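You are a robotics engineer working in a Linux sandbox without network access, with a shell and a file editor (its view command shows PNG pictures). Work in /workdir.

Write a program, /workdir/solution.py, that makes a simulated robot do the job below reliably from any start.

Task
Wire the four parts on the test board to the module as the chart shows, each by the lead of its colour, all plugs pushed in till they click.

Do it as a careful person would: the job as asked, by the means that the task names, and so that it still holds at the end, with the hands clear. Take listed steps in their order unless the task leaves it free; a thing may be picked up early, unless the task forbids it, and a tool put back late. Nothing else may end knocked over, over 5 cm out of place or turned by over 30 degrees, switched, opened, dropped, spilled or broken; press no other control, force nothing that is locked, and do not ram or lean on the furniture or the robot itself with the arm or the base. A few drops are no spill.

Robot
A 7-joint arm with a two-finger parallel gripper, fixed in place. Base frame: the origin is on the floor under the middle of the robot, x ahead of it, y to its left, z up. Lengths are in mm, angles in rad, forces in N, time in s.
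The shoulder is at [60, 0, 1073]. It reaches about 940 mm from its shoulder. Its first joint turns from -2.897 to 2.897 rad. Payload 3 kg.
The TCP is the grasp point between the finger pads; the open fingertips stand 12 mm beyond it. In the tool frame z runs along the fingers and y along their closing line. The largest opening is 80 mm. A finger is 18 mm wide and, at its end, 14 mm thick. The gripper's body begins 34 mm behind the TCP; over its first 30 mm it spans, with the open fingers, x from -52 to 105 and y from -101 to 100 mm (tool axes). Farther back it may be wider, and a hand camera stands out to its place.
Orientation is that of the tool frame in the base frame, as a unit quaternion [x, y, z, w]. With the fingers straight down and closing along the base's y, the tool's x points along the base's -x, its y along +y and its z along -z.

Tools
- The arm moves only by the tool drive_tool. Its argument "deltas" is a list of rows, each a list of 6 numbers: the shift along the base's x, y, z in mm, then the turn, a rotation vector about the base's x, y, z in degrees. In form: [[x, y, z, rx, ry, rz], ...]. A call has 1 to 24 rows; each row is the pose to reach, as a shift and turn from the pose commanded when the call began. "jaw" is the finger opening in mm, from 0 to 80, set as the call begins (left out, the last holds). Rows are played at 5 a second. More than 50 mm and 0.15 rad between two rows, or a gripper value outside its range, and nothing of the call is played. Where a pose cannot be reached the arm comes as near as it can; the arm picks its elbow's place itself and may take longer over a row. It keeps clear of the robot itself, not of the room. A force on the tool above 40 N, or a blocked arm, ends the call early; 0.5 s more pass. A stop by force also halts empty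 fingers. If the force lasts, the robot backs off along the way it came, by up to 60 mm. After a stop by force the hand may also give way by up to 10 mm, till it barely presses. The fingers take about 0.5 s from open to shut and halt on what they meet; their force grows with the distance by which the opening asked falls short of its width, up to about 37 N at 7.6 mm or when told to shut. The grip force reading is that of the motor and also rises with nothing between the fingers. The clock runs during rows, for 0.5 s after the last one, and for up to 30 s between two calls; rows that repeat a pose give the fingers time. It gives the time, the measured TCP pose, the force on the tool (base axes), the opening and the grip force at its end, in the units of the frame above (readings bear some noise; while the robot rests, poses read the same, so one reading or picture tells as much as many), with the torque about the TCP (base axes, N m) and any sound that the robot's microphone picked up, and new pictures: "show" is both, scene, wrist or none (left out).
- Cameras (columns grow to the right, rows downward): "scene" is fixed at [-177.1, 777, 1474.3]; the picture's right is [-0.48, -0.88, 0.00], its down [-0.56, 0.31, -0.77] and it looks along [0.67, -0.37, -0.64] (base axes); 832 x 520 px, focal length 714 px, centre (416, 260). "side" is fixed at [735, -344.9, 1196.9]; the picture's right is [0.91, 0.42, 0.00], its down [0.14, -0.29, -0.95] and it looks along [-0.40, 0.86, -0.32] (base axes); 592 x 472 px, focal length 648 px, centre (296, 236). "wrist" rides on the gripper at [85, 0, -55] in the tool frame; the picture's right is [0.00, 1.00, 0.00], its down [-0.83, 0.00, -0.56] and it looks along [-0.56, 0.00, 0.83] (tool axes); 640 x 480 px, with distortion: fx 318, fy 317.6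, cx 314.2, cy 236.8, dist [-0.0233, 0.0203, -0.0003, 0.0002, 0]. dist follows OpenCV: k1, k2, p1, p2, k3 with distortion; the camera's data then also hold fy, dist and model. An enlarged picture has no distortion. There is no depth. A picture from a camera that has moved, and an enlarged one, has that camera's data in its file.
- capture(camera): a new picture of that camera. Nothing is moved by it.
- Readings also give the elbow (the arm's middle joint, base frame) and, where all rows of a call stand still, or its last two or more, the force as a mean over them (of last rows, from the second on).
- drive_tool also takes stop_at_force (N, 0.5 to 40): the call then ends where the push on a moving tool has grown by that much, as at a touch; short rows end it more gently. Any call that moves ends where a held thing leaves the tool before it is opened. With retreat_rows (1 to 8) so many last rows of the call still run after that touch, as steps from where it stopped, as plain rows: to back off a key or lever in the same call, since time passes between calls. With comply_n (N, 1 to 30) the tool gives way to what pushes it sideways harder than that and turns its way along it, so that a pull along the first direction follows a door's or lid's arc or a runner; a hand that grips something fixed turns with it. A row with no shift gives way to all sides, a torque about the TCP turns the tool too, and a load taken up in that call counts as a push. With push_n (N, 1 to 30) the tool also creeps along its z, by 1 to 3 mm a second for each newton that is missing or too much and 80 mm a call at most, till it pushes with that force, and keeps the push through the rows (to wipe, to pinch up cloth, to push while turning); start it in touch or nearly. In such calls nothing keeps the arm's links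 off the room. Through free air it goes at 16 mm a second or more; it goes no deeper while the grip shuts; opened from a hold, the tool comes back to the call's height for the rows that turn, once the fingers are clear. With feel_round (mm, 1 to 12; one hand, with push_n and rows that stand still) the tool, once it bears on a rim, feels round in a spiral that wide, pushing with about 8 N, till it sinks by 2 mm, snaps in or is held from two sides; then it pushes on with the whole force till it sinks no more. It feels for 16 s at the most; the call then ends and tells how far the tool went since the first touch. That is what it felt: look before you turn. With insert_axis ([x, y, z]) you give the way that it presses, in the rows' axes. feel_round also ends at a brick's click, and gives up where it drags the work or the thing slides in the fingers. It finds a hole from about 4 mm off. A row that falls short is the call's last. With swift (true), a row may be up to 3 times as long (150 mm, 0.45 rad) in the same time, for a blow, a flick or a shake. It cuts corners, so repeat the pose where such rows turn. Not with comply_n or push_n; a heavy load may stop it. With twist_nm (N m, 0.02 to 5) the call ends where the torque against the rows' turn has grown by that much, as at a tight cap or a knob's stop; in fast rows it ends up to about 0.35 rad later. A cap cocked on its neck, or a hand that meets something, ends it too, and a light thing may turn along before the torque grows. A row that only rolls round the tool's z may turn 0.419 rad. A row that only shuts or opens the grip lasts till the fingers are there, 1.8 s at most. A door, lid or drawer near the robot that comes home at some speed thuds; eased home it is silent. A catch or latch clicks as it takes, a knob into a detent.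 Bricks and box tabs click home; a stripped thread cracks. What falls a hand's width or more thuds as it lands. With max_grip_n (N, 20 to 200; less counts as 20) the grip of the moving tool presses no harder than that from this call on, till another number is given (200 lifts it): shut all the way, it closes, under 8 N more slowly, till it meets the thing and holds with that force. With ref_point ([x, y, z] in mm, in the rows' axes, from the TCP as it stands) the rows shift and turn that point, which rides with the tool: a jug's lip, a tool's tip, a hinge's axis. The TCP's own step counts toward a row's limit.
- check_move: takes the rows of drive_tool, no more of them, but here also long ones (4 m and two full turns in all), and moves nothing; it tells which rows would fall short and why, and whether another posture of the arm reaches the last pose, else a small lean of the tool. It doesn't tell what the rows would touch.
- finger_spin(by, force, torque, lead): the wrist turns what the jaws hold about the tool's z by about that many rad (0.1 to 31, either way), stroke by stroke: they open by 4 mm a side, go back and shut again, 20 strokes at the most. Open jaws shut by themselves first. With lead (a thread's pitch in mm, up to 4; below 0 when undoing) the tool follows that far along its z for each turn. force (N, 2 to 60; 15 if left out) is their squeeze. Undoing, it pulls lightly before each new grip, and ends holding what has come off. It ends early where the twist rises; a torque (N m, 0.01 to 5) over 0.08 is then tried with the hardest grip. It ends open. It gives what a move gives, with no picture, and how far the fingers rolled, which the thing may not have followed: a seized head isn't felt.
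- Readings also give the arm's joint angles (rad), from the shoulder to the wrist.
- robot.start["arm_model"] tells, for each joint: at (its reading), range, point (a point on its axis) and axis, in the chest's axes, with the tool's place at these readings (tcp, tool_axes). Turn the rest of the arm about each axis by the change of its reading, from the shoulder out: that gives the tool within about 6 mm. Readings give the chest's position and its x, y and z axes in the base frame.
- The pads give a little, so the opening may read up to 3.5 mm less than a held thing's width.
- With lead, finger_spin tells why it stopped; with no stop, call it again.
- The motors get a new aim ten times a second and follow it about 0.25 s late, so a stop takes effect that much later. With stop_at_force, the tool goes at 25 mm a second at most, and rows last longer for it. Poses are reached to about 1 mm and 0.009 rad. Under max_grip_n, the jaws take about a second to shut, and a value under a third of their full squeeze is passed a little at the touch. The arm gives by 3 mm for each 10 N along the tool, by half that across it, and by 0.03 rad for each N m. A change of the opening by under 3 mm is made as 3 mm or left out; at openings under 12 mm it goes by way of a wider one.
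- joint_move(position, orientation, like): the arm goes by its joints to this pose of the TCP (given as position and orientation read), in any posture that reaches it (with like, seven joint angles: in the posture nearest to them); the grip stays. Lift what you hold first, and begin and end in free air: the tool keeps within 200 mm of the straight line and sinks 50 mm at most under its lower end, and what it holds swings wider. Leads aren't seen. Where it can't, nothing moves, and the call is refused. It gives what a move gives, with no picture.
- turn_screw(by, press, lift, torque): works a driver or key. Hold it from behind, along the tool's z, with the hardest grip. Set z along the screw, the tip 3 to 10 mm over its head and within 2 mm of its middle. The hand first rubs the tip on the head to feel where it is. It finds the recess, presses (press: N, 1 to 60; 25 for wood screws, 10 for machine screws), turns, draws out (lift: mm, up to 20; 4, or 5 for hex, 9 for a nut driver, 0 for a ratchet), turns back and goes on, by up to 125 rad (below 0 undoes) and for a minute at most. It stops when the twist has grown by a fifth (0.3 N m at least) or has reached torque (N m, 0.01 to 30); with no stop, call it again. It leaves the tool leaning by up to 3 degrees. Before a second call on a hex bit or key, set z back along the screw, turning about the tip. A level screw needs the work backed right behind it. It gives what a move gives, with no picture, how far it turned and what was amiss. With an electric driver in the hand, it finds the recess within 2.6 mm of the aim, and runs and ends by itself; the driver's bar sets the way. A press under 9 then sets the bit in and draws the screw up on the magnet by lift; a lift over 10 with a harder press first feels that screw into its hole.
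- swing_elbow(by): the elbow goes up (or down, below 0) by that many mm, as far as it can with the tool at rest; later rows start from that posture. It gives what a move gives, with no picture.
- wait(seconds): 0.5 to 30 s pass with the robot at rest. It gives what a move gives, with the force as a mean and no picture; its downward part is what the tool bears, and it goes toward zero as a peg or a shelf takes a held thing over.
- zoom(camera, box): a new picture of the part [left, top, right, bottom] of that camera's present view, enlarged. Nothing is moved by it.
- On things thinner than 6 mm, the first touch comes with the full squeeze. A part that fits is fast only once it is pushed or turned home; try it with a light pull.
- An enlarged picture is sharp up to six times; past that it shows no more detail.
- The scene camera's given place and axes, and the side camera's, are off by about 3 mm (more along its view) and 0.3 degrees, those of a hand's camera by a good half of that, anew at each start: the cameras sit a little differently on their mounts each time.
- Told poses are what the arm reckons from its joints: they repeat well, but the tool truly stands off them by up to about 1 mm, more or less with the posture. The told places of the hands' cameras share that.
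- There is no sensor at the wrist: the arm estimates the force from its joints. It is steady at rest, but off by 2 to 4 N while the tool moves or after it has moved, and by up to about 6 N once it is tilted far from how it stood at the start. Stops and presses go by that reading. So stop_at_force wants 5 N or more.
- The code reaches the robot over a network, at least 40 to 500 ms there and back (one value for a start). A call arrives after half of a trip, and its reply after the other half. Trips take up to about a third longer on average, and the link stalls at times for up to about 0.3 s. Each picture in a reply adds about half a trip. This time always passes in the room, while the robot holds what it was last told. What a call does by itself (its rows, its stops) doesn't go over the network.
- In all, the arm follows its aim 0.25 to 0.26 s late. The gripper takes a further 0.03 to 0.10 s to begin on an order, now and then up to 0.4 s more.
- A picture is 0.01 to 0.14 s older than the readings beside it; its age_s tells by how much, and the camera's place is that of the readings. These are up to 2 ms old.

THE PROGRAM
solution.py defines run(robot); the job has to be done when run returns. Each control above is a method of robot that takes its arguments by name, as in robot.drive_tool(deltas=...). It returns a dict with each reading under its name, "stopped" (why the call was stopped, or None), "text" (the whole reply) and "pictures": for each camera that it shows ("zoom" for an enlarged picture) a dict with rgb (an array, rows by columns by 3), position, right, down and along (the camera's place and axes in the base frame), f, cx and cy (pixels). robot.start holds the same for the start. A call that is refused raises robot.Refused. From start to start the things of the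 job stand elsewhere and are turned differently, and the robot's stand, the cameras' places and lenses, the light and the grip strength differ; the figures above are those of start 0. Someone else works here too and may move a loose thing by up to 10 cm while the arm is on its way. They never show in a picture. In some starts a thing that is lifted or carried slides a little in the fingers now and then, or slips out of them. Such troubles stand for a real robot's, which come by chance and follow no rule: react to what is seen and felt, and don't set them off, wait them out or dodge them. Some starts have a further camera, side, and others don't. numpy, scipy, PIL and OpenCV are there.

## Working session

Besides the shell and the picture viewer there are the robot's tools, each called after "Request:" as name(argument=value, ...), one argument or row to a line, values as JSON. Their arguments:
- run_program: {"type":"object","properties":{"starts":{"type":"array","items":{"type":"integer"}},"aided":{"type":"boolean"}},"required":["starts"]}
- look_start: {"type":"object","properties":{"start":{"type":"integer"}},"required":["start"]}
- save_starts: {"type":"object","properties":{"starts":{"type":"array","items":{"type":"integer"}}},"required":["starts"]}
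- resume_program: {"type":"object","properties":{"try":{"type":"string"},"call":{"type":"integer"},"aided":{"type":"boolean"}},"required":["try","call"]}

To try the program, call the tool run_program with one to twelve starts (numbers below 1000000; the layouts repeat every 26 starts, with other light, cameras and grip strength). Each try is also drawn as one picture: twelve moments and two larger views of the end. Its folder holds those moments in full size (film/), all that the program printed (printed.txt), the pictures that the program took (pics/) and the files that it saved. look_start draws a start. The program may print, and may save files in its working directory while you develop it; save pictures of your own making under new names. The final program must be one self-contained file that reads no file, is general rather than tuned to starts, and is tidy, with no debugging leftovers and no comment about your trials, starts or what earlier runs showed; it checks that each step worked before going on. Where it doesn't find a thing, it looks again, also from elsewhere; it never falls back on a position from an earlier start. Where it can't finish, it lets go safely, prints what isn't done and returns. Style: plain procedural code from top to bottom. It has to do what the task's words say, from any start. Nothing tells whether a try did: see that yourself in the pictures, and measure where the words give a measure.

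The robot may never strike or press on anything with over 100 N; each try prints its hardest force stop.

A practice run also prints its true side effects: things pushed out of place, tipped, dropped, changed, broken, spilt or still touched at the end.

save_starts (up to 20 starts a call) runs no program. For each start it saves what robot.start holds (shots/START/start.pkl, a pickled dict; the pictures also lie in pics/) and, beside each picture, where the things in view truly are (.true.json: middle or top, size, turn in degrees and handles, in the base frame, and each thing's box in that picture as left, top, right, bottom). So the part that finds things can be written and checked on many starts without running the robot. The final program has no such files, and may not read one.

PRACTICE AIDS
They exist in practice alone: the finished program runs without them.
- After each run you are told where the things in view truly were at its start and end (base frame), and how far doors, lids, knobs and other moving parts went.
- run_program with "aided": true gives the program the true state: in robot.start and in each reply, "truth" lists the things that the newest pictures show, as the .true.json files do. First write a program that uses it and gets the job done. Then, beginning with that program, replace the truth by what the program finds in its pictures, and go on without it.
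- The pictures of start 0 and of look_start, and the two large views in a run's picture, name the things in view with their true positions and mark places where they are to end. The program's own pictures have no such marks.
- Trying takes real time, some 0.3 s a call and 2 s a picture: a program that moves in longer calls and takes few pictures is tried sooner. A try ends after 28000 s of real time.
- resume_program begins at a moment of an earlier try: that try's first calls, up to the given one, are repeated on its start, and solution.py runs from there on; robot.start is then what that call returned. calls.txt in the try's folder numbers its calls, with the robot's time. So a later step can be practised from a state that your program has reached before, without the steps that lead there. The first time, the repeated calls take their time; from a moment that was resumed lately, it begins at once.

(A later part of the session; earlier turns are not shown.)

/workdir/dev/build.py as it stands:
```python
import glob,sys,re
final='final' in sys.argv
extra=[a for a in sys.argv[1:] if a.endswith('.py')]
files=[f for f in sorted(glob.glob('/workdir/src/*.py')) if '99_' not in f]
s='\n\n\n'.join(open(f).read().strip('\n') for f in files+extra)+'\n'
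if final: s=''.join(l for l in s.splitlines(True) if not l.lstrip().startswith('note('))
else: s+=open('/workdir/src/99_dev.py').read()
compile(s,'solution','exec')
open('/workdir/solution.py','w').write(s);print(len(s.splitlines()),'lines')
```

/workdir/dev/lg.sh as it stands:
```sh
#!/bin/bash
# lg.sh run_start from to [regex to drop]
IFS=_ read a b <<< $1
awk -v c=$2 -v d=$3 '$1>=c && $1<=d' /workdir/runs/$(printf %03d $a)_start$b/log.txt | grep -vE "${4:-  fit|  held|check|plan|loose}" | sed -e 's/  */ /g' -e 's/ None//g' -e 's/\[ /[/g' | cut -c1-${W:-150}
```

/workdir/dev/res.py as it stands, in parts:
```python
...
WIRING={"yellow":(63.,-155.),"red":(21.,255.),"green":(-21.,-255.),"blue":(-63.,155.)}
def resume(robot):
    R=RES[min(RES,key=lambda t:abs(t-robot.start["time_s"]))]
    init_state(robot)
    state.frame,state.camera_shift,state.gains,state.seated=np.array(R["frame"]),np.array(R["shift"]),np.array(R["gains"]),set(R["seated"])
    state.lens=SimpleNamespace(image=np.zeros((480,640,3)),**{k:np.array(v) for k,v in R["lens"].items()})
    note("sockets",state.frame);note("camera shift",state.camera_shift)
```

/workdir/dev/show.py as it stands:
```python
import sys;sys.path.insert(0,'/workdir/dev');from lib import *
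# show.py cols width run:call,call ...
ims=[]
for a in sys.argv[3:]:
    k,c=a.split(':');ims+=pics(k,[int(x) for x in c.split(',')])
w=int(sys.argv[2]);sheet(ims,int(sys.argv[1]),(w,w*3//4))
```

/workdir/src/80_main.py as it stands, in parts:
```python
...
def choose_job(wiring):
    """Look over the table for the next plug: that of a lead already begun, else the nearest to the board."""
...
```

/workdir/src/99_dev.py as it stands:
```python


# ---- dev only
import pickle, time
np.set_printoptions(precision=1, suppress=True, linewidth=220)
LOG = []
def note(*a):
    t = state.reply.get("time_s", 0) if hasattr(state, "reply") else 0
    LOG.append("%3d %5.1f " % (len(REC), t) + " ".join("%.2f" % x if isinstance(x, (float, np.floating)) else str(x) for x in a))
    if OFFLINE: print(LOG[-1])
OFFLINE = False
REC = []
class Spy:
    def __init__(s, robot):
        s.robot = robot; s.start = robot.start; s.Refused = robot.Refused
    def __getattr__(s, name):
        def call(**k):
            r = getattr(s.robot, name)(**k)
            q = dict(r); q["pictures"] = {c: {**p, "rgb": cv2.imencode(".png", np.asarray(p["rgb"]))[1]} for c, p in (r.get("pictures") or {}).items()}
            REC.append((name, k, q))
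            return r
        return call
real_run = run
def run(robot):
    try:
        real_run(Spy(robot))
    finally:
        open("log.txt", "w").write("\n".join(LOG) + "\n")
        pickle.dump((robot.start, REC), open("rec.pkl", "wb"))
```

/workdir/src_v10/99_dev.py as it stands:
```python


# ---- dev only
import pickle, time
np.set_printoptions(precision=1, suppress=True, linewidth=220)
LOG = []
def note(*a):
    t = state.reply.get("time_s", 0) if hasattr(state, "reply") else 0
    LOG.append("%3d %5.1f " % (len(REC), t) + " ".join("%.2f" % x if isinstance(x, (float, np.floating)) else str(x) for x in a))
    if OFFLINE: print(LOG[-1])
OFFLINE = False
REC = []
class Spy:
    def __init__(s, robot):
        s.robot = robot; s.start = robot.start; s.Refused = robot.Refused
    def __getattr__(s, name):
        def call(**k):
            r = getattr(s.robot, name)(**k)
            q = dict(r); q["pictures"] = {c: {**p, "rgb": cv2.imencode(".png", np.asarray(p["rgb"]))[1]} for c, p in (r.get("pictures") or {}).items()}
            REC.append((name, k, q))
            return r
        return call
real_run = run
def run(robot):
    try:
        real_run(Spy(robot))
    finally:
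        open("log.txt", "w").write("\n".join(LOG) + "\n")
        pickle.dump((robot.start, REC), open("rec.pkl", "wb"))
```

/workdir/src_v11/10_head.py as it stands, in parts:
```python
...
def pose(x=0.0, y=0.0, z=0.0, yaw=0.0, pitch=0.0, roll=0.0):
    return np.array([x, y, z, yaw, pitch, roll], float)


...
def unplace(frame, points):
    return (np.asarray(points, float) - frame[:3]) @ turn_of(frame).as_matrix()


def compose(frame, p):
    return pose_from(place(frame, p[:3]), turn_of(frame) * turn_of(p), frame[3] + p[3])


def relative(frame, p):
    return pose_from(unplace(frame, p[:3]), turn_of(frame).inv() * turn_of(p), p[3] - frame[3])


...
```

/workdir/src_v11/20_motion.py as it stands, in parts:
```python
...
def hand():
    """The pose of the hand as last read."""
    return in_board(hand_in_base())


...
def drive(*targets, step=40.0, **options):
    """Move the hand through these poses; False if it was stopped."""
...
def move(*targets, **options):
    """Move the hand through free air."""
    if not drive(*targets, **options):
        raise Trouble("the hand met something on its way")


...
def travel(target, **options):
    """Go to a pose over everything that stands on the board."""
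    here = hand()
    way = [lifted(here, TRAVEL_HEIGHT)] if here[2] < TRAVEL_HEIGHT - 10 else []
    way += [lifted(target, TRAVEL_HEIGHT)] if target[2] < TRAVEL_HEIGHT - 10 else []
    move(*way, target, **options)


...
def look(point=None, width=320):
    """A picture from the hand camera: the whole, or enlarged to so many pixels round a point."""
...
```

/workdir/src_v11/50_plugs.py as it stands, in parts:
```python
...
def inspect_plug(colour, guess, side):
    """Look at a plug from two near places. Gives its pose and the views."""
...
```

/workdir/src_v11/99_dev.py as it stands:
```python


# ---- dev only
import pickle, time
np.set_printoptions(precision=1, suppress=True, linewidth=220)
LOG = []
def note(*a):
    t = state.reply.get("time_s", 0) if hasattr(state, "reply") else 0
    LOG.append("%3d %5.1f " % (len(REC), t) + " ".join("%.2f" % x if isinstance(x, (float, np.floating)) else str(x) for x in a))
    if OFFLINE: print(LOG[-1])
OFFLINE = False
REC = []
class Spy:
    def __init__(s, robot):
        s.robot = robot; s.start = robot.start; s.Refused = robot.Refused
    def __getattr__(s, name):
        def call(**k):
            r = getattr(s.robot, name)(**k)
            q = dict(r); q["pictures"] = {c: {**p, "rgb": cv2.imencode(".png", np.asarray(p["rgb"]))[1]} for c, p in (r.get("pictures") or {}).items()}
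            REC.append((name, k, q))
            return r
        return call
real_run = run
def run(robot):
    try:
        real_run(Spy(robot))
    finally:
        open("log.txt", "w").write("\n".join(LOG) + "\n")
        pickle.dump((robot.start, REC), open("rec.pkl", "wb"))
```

```bash
cd /workdir && cat > dev/e10.py <<'E'
def see(colour, guess):
    plug, views = inspect_plug(colour, guess, 1)
    note("EV plug", plug)
    return plug

def tip(plug, side):
    base = pose(*plug[:2], 0, plug[3])
    def at(u, z): return compose(base, pose(0, side * (u + 14), z + 12.2))
    R = 15.3
    arc = [at(7 + R * np.sin(a), R * np.cos(a)) for a in np.radians(np.arange(-14, 67, 10))]
    travel(arc[0] + pose(z=25), jaw=0.0)
    drive(arc[0], step=3)
    for p in arc[1:]:
        drive(p)
        note("cmd", p)
    look(plug[:3], 300)
    move(arc[-1] + pose(z=40))

def run(robot):
    resume(robot)
    job = choose_job(WIRING)
    plug = see(job.colour, job.plug)
    side = np.sign(unplace(plug * [1, 1, 1, 1, 0, 0], job.mate[:3])[1])
    tip(plug, side)
    plug = see(job.colour, plug)
    if abs(plug[5]) > 45: return
    for change in (pose(y=20 * side), pose(x=-12), pose(x=12), pose(yaw=30)):
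        top = pose(*plug[:2], 14 - 0.9 + 12.2, plug[3])
        travel(top + pose(z=25), jaw=0.0)
        drive(top, step=3)
        drive(compose(top, change), step=2, stop_at_force=15)
        move(hand() + pose(z=40))
        new = see(job.colour, compose(plug, change / 2))
        note("EV moved", change, relative(plug * [1, 1, 1, 1, 0, 0], new))
        plug = new
E
python3 dev/build.py dev/res.py dev/e10.py
```

```text
1266 lines
```

Request:
resume_program(
  try="011_start9",
  call=35,
)

```text
start 9: the program ran to its end; ended at 76 s after 22 calls; force stops 0; side effects: none; picture: runs/013_start9/film.png
truly, at the start (base frame, mm): red lead middle [252.0, 575.0, 743.0]; red plug middle [355.0, 539.0, 747.0], turned -122.0 degrees; red plug middle [328.0, 497.0, 747.0], turned -122.0 degrees; blue lead middle [507.0, 301.0, 743.0]; blue plug middle [405.0, 337.0, 747.0], turned 83.0 degrees; blue plug middle [399.0, 288.0, 747.0], turned 83.0 degrees; yellow lead middle [247.0, 461.0, 743.0]; yellow plug middle [351.0, 427.0, 747.0], turned -121.0 degrees; yellow plug middle [325.0, 384.0, 747.0], turned -121.0 degrees; green lead middle [483.0, 416.0, 743.0]; green plug middle [420.0, 505.0, 747.0], turned 49.0 degrees; green plug middle [387.0, 467.0, 747.0], turned 49.0 degrees
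truly, at the end (base frame, mm): red lead middle [252.0, 575.0, 743.0]; red plug middle [355.0, 539.0, 747.0], turned -122.0 degrees; red plug middle [328.0, 497.0, 747.0], turned -122.0 degrees; blue lead middle [507.0, 301.0, 743.0]; blue plug middle [405.0, 337.0, 747.0], turned 83.0 degrees; blue plug middle [399.0, 288.0, 747.0], turned 83.0 degrees; yellow lead middle [247.0, 461.0, 743.0]; yellow plug middle [351.0, 427.0, 747.0], turned -121.0 degrees; yellow plug middle [325.0, 384.0, 747.0], turned -121.0 degrees; green lead middle [534.0, 367.0, 752.0]; green plug middle [652.0, 362.0, 782.0], turned -44.0 degrees; green plug middle [378.0, 451.0, 748.0], turned 110.0 degrees; wiring chart middle [708.0, 715.0, 873.0], turned -42.0 degrees
```

```bash
cd /workdir && dev/lg.sh 13_9 0 100 "  fit|  held|check|plan|loose|jaw"
```

```text
 0 51.6 sockets [480.2 550.6 740.1 45. 0. 0. ]
 0 51.6 camera shift [1.4 0.7 -0.7]
 6 58.3 EV plug [-141.2 1. 7.6 89.9 -0.3 -89.8]
 8 62.8 play 10 {} -> [-123.8 0.9 27.9 90.1 0. 0.1] F [-1.5 -1.1 2.2] gap 0.00 
 9 63.8 play 2 {} -> [-121.2 1. 28.2 90.1 0. 0.1] F [-2.1 -2.5 2.4] gap 0.00 
 9 63.8 cmd [-121.3 1. 27.5 89.9 0. 0. ]
 10 64.8 play 2 {} -> [-118.4 0.6 27.9 90.1 -0.1 0. ] F [-0.1 0.2 4. ] gap 0.00 
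 10 64.8 cmd [-118.6 0.9 27.4 89.9 0. 0. ]
 11 65.7 play 2 {} -> [-116. 0.8 27.4 90.1 -0.1 0. ] F [-1.2 -0.6 2. ] gap 0.00 
 11 65.7 cmd [-116. 0.9 26.9 89.9 0. 0. ]
 12 66.7 play 2 {} -> [-113.3 0.7 26.1 90. -0.1 0. ] F [-0.1 -0.9 2. ] gap 0.00 
 12 66.7 cmd [-113.5 0.9 26. 89.9 0. 0. ]
 13 67.7 play 2 {} -> [-111.3 0.7 24.7 90. 0. 0.1] F [0.1 0.2 2.1] gap 0.00 
 13 67.7 cmd [-111.2 0.9 24.6 89.9 0. 0. ]
 14 68.7 play 2 {} -> [-109.5 1.3 21.7 90.1 0. 0.1] F [-1.3 -0.9 0.1] gap 0.00 
 14 68.7 cmd [-109.2 0.9 22.8 89.9 0. 0. ]
 15 69.6 play 2 {} -> [-107.5 1.3 20. 90.1 0. 0.1] F [-1.5 -2.1 -2.1] gap 0.00 
 15 69.6 cmd [-107.5 0.9 20.8 89.9 0. 0. ]
 16 70.6 play 2 {} -> [-106.2 0.8 18. 90.1 0. 0.1] F [-0. -1.4 -0.1] gap 0.00 
 16 70.6 cmd [-106.2 0.9 18.4 89.9 0. 0. ]
 18 72.0 play 3 {} -> [-106.8 0.6 58.1 90. -0. -0.1] F [1.4 -1.3 -0.3] gap 0.00 
 22 75.4 EV plug [-142.6 0.8 7.6 92.3 -1. -89.7]
```

```bash
cd /workdir && python3 dev/show.py 4 480 13_9:2,4,17,22; ls runs/013_start9/film
```

```text
00_49s.png
01_49s.png
02_57s.png
03_57s.png
04_63s.png
05_63s.png
06_69s.png
07_69s.png
08_74s.png
09_74s.png
10_76s.png
11_76s.png
```

View /workdir/view/m.png

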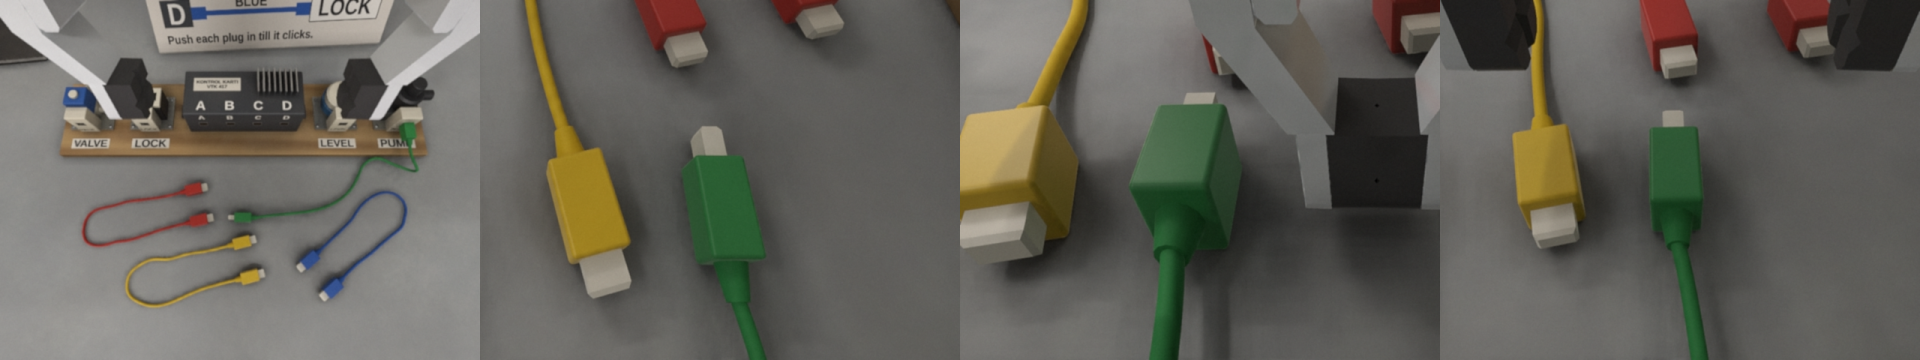

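```bash
cd /workdir && python3 - <<'E'
s=open('dev/e10.py').read()
s=s.replace('''        note("cmd", p)
    look(plug[:3], 300)''','''        note("cmd", p)
        look(plug[:3], 200)''').replace("R = 15.3","R = 15.0").replace("np.arange(-14, 67, 10)","np.arange(-22, 60, 10)")
open('dev/e10.py','w').write(s)
E
python3 dev/build.py dev/res.py dev/e10.py
```

```text
1266 lines
```

Request:
resume_program(
  try="011_start9",
  call=35,
)

```text
start 9: the program ran to its end; ended at 76 s after 29 calls; force stops 0; side effects: none; picture: runs/014_start9/film.png
truly, at the start (base frame, mm): red lead middle [252.0, 575.0, 743.0]; red plug middle [355.0, 539.0, 747.0], turned -122.0 degrees; red plug middle [328.0, 497.0, 747.0], turned -122.0 degrees; blue lead middle [507.0, 301.0, 743.0]; blue plug middle [405.0, 337.0, 747.0], turned 83.0 degrees; blue plug middle [399.0, 288.0, 747.0], turned 83.0 degrees; yellow lead middle [247.0, 461.0, 743.0]; yellow plug middle [351.0, 427.0, 747.0], turned -121.0 degrees; yellow plug middle [325.0, 384.0, 747.0], turned -121.0 degrees; green lead middle [483.0, 416.0, 743.0]; green plug middle [420.0, 505.0, 747.0], turned 49.0 degrees; green plug middle [387.0, 467.0, 747.0], turned 49.0 degrees
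truly, at the end (base frame, mm): red lead middle [252.0, 575.0, 743.0]; red plug middle [355.0, 539.0, 747.0], turned -122.0 degrees; red plug middle [328.0, 497.0, 747.0], turned -122.0 degrees; blue lead middle [507.0, 301.0, 743.0]; blue plug middle [405.0, 337.0, 747.0], turned 83.0 degrees; blue plug middle [399.0, 288.0, 747.0], turned 83.0 degrees; yellow lead middle [247.0, 461.0, 743.0]; yellow plug middle [351.0, 427.0, 747.0], turned -121.0 degrees; yellow plug middle [325.0, 384.0, 747.0], turned -121.0 degrees; green lead middle [534.0, 367.0, 752.0]; green plug middle [652.0, 362.0, 782.0], turned -44.0 degrees; green plug middle [378.0, 450.0, 748.0], turned 133.0 degrees; wiring chart middle [708.0, 715.0, 873.0], turned -42.0 degrees
```

```bash
cd /workdir && dev/lg.sh 14_9 0 100 "  fit|  held|check|plan|loose|jaw|cmd"; python3 dev/show.py 4 400 14_9:10,12,14,16,18,20,22,24
```

```text
 0 51.6 sockets [480.2 550.6 740.1 45. 0. 0. ]
 0 51.6 camera shift [1.4 0.7 -0.7]
 6 58.1 EV plug [-141. 1. 7.1 89.9 0.1 -89.4]
 8 62.6 play 10 {} -> [-125.9 1.3 27.9 90.1 -0. 0.3] F [-0.5 -2.3 4.4] gap 0.00 
 9 63.6 play 2 {} -> [-123. 1.2 28.5 90.2 -0.2 0.2] F [-2. -2. 5.5] gap 0.00 
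 11 64.7 play 2 {} -> [-119.3 1.2 28.7 90.1 -0.1 0. ] F [0.1 0.3 4.7] gap 0.00 
 13 65.8 play 2 {} -> [-117.6 1.2 28.1 90.1 -0.1 0. ] F [-1.5 -0.6 3.1] gap 0.00 
 15 66.9 play 2 {} -> [-114.3 1.1 27.1 89.8 0. -0.3] F [1.4 -1.3 3. ] gap 0.00 
 17 68.0 play 2 {} -> [-112.4 1.1 26. 89.8 0. -0.3] F [0.9 -0.2 3.5] gap 0.00 
 19 69.2 play 2 {} -> [-110. 1. 24.3 89.8 0. -0.3] F [0.8 -2.3 1.5] gap 0.00 
 21 70.3 play 2 {} -> [-110.2 1.1 20.9 89.8 0.1 -0. ] F [-0.6 -2.5 0.1] gap 0.00 
 23 71.4 play 2 {} -> [-108.1 0.6 18.7 89.8 0.1 -0. ] F [-1.1 -1.3 0. ] gap 0.00 
 25 72.7 play 3 {} -> [-108. 0.8 58.9 89.8 0.1 -0.1] F [-1.3 -1.8 -0.9] gap 0.00 
 29 76.3 EV plug [-143.5 0.4 8. 92.4 0.5 89.9]
```

View /workdir/view/m.png

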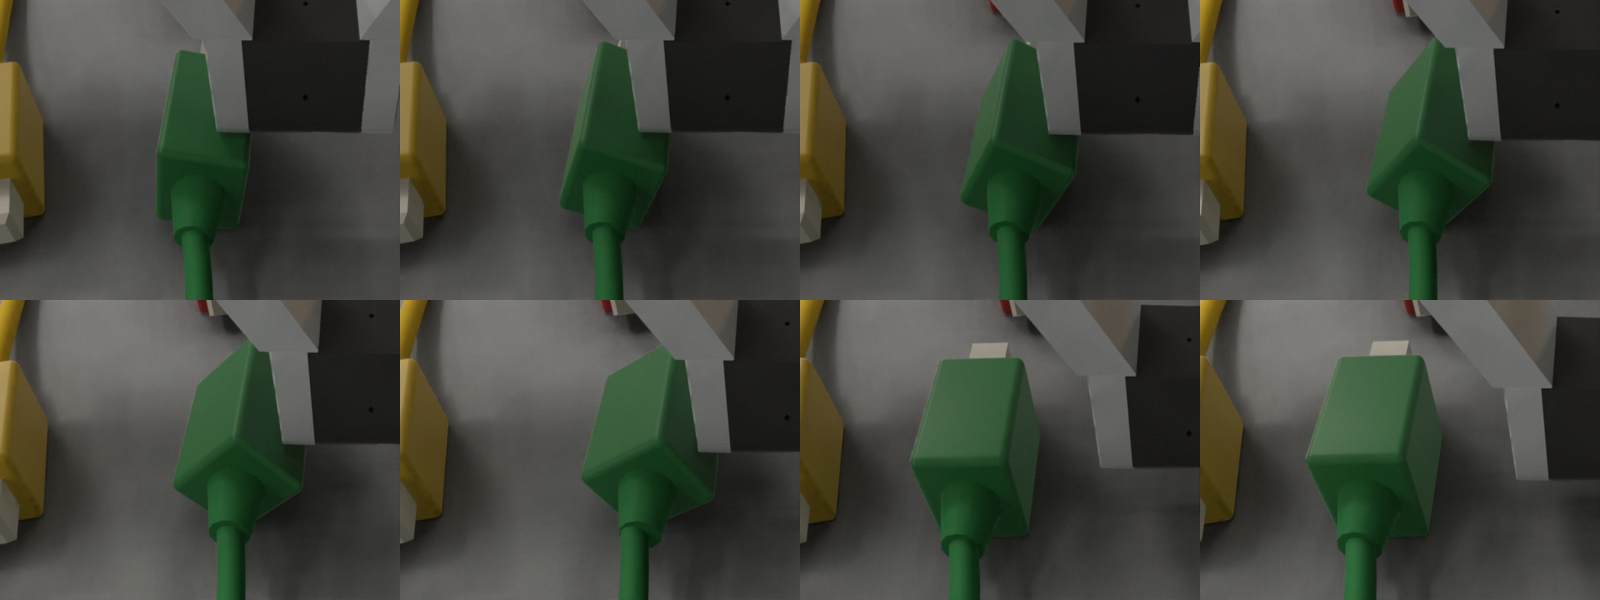

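```bash
cd /workdir && for a in 9:50 5:91 8:50 2:90; do sed -n "$((${a#*:}+1))p" runs/011_start${a%:*}/calls.txt | cut -c1-80; done; python3 dev/mkres.py 11_9:35:-255 11_5:76:-255,-21,255 11_2:75:-255,-21,255 11_8:35:-255 11_9:50:-255 11_5:91:-255,-21,255 11_8:50:-255 11_2:90:-255,-21,255; cat > dev/e10.py <<'E'
def see(colour, guess):
    plug, views = inspect_plug(colour, guess, 1)
    note("EV plug", plug)
    return plug

def tip(plug, side):
    base = pose(*plug[:2], 0, plug[3])
    def at(u, z): return compose(base, pose(0, side * (u + 14), z + 12.2))
    R = 18.0
    arc = [at(7 + R * np.sin(a), R * np.cos(a)) for a in np.radians(np.arange(-34, 37, 7))]
    travel(arc[0] + pose(z=25), jaw=0.0)
    drive(arc[0], step=3)
    drive(*arc[1:6])
    look(plug[:3], 200)
    drive(*arc[6:])
    look(plug[:3], 200)
    move(at(7 + 24 * 0.6, 24 * 0.8), at(7 + 24 * 0.6, 24 * 0.8 + 20), step=2)
    look(plug[:3], 200)

def run(robot):
    resume(robot)
    job = choose_job(WIRING)
    plug = see(job.colour, job.plug)
    side = np.sign(unplace(plug * [1, 1, 1, 1, 0, 0], job.mate[:3])[1])
    for side in (side, -side):
        tip(plug, side)
        plug = see(job.colour, plug)
        if abs(plug[5]) < 45: break
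    if abs(plug[5]) > 45: return
    for change in (pose(y=20 * side), pose(x=-12)):
        top = pose(*plug[:2], 14 - 0.9 + 12.2, plug[3])
        travel(top + pose(z=25), jaw=0.0)
        drive(top, step=3)
        drive(compose(top, change), step=2, stop_at_force=12)
        move(hand() + pose(z=40))
        new = see(job.colour, compose(plug, change / 2))
        note("EV moved", change, relative(plug * [1, 1, 1, 1, 0, 0], new))
        plug = new
E
python3 dev/build.py dev/res.py dev/e10.py
```

```text
51 75.2 s capture
92 154.0 s capture
51 90.3 s capture
91 134.2 s capture
1269 lines
```

Request:
resume_program(
  try="011_start9",
  call=35,
)

```text
start 9: the program ran to its end; ended at 89 s after 30 calls; force stops 0; side effects: none; picture: runs/015_start9/film.png
truly, at the start (base frame, mm): red lead middle [252.0, 575.0, 743.0]; red plug middle [355.0, 539.0, 747.0], turned -122.0 degrees; red plug middle [328.0, 497.0, 747.0], turned -122.0 degrees; blue lead middle [507.0, 301.0, 743.0]; blue plug middle [405.0, 337.0, 747.0], turned 83.0 degrees; blue plug middle [399.0, 288.0, 747.0], turned 83.0 degrees; yellow lead middle [247.0, 461.0, 743.0]; yellow plug middle [351.0, 427.0, 747.0], turned -121.0 degrees; yellow plug middle [325.0, 384.0, 747.0], turned -121.0 degrees; green lead middle [483.0, 416.0, 743.0]; green plug middle [420.0, 505.0, 747.0], turned 49.0 degrees; green plug middle [387.0, 467.0, 747.0], turned 49.0 degrees
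truly, at the end (base frame, mm): red lead middle [252.0, 575.0, 743.0]; red plug middle [355.0, 539.0, 747.0], turned -122.0 degrees; red plug middle [328.0, 497.0, 747.0], turned -122.0 degrees; blue lead middle [507.0, 301.0, 743.0]; blue plug middle [405.0, 337.0, 747.0], turned 83.0 degrees; blue plug middle [399.0, 288.0, 747.0], turned 83.0 degrees; yellow lead middle [247.0, 461.0, 743.0]; yellow plug middle [351.0, 427.0, 747.0], turned -121.0 degrees; yellow plug middle [325.0, 384.0, 747.0], turned -121.0 degrees; green lead middle [533.0, 366.0, 752.0]; green plug middle [652.0, 362.0, 782.0], turned -44.0 degrees; green plug middle [378.0, 452.0, 748.0], turned 135.0 degrees; wiring chart middle [708.0, 715.0, 873.0], turned -42.0 degrees
```

Request:
resume_program(
  try="011_start8",
  call=50,
)

```text
start 8: the program ran to its end; ended at 137 s after 30 calls; force stops 0; side effects: none; picture: runs/016_start8/film.png
truly, at the start (base frame, mm): red lead middle [313.0, 557.0, 744.0]; red plug middle [420.0, 536.0, 747.0], turned -116.0 degrees; red plug middle [400.0, 490.0, 747.0], turned -114.0 degrees; blue lead middle [523.0, 266.0, 743.0]; blue plug middle [460.0, 355.0, 747.0], turned 48.0 degrees; blue plug middle [427.0, 318.0, 747.0], turned 48.0 degrees; yellow lead middle [290.0, 567.0, 745.0]; yellow plug middle [345.0, 472.0, 747.0], turned -158.0 degrees; yellow plug middle [298.0, 460.0, 747.0], turned -161.0 degrees; green lead middle [613.0, 341.0, 743.0]; green plug middle [562.0, 438.0, 747.0], turned 41.0 degrees; green plug middle [524.0, 405.0, 747.0], turned 41.0 degrees
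truly, at the end (base frame, mm): red lead middle [313.0, 557.0, 744.0]; red plug middle [420.0, 536.0, 747.0], turned -116.0 degrees; red plug middle [400.0, 490.0, 747.0], turned -114.0 degrees; blue lead middle [523.0, 266.0, 743.0]; blue plug middle [460.0, 355.0, 747.0], turned 48.0 degrees; blue plug middle [427.0, 318.0, 747.0], turned 48.0 degrees; yellow lead middle [290.0, 567.0, 745.0]; yellow plug middle [345.0, 472.0, 747.0], turned -158.0 degrees; yellow plug middle [298.0, 460.0, 747.0], turned -161.0 degrees; green lead middle [659.0, 284.0, 762.0]; green plug middle [758.0, 327.0, 782.0], turned -45.0 degrees; green plug middle [581.0, 380.0, 751.0], turned 80.0 degrees; wiring chart middle [805.0, 653.0, 873.0], turned -55.0 degrees
```

```bash
cd /workdir && for k in 15_9 16_8; do dev/lg.sh $k 0 100 "  fit|  held|check|plan|loose|jaw|cmd"; done; python3 dev/show.py 6 320 15_9:4,10,12,14,16,18 16_8:4,10,12,14,16,18
```

```text
 0 51.6 sockets [480.2 550.6 740.1 45. 0. 0. ]
 0 51.6 camera shift [1.4 0.7 -0.7]
 6 58.3 EV plug [-141.4 1. 7.9 90. -0.6 -89.9]
 8 62.8 play 10 {} -> [-130.5 1.1 28. 90.2 0. 0. ] F [-1.1 -1.6 2.6] gap 0.00 
 9 64.6 play 6 {} -> [-120.1 0.7 30.3 90.2 -0. -0.1] F [-0.4 -0.4 0.8] gap 0.00 
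 11 66.5 play 6 {} -> [-110. 0.9 26.8 89.7 -0. -0.1] F [-0.1 -1.3 0.1] gap 0.00 
 13 70.5 play 16 {} -> [-106. 1.1 50.8 89.7 -0. -0.1] F [0.4 -2.2 -0.7] gap 0.00 
 18 74.1 EV plug [-141.4 0.6 6.8 89.5 0.3 -89.4]
 20 78.7 play 10 {} -> [-152.5 0.3 27.8 89.6 0.1 -0. ] F [-2.4 -1.6 2.3] gap 0.00 
 21 80.4 play 6 {} -> [-162.5 0.8 30. 89.6 0.2 -0.1] F [1.1 -0.9 -0.1] gap 0.00 
 23 82.3 play 6 {} -> [-173.5 1.1 26.6 89.1 0.2 -0.1] F [0.6 -1.7 0.2] gap 0.00 
 25 86.0 play 15 {} -> [-176.4 1.2 51.5 89.1 0.2 -0.1] F [0.1 -0.1 -1.2] gap 0.00 
 30 89.3 EV plug [-142. 0.8 7.3 87.6 0.1 -89.7]
 0 90.0 sockets [586. 515.9 740.2 45. 0. 0. ]
 0 90.0 camera shift [0.3 0.4 1.3]
 6 97.0 EV plug [-101.1 -95.4 11.6 36.7 17.8 -89.8]
 8 102.6 play 10 {} -> [-93.6 -104.1 28. 36.6 -0.1 -0.1] F [2.9 0.9 5.2] gap 0.00 
 9 104.6 play 6 {} -> [-88.6 -112.6 30.1 36.6 0. 0. ] F [0.6 1.8 2.5] gap 0.00 
 11 107.2 play 6 {} -> [-81.9 -120.3 26.3 36.6 0.1 -0.1] F [1.4 2. 2.7] gap 0.00 
 13 111.8 play 16 {} -> [-79.4 -123.7 51.2 36.6 0.1 -0.1] F [1.2 1.2 -0.7] gap 0.00 
 18 116.8 EV plug [-100.7 -94. 11.5 33.7 16. 90. ]
 20 122.2 play 10 {} -> [-106.6 -85.1 28.2 33.7 -0.1 0.1] F [0.2 1.6 5.6] gap 0.00 
 21 124.2 play 6 {} -> [-112.4 -76.2 30.7 33.8 -0.1 0.1] F [1.8 2. 4. ] gap 0.00 
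 23 126.8 play 6 {} -> [-117.7 -68. 26.2 33.7 -0.1 0.1] F [1. -1.4 0.7] gap 0.00 
 25 131.3 play 16 {} -> [-120.5 -64.9 51. 33.7 -0.1 0.1] F [2. 0.6 0.9] gap 0.00 
 30 136.1 EV plug [-100.6 -92.2 10.8 35.4 14.6 -89.8]
```

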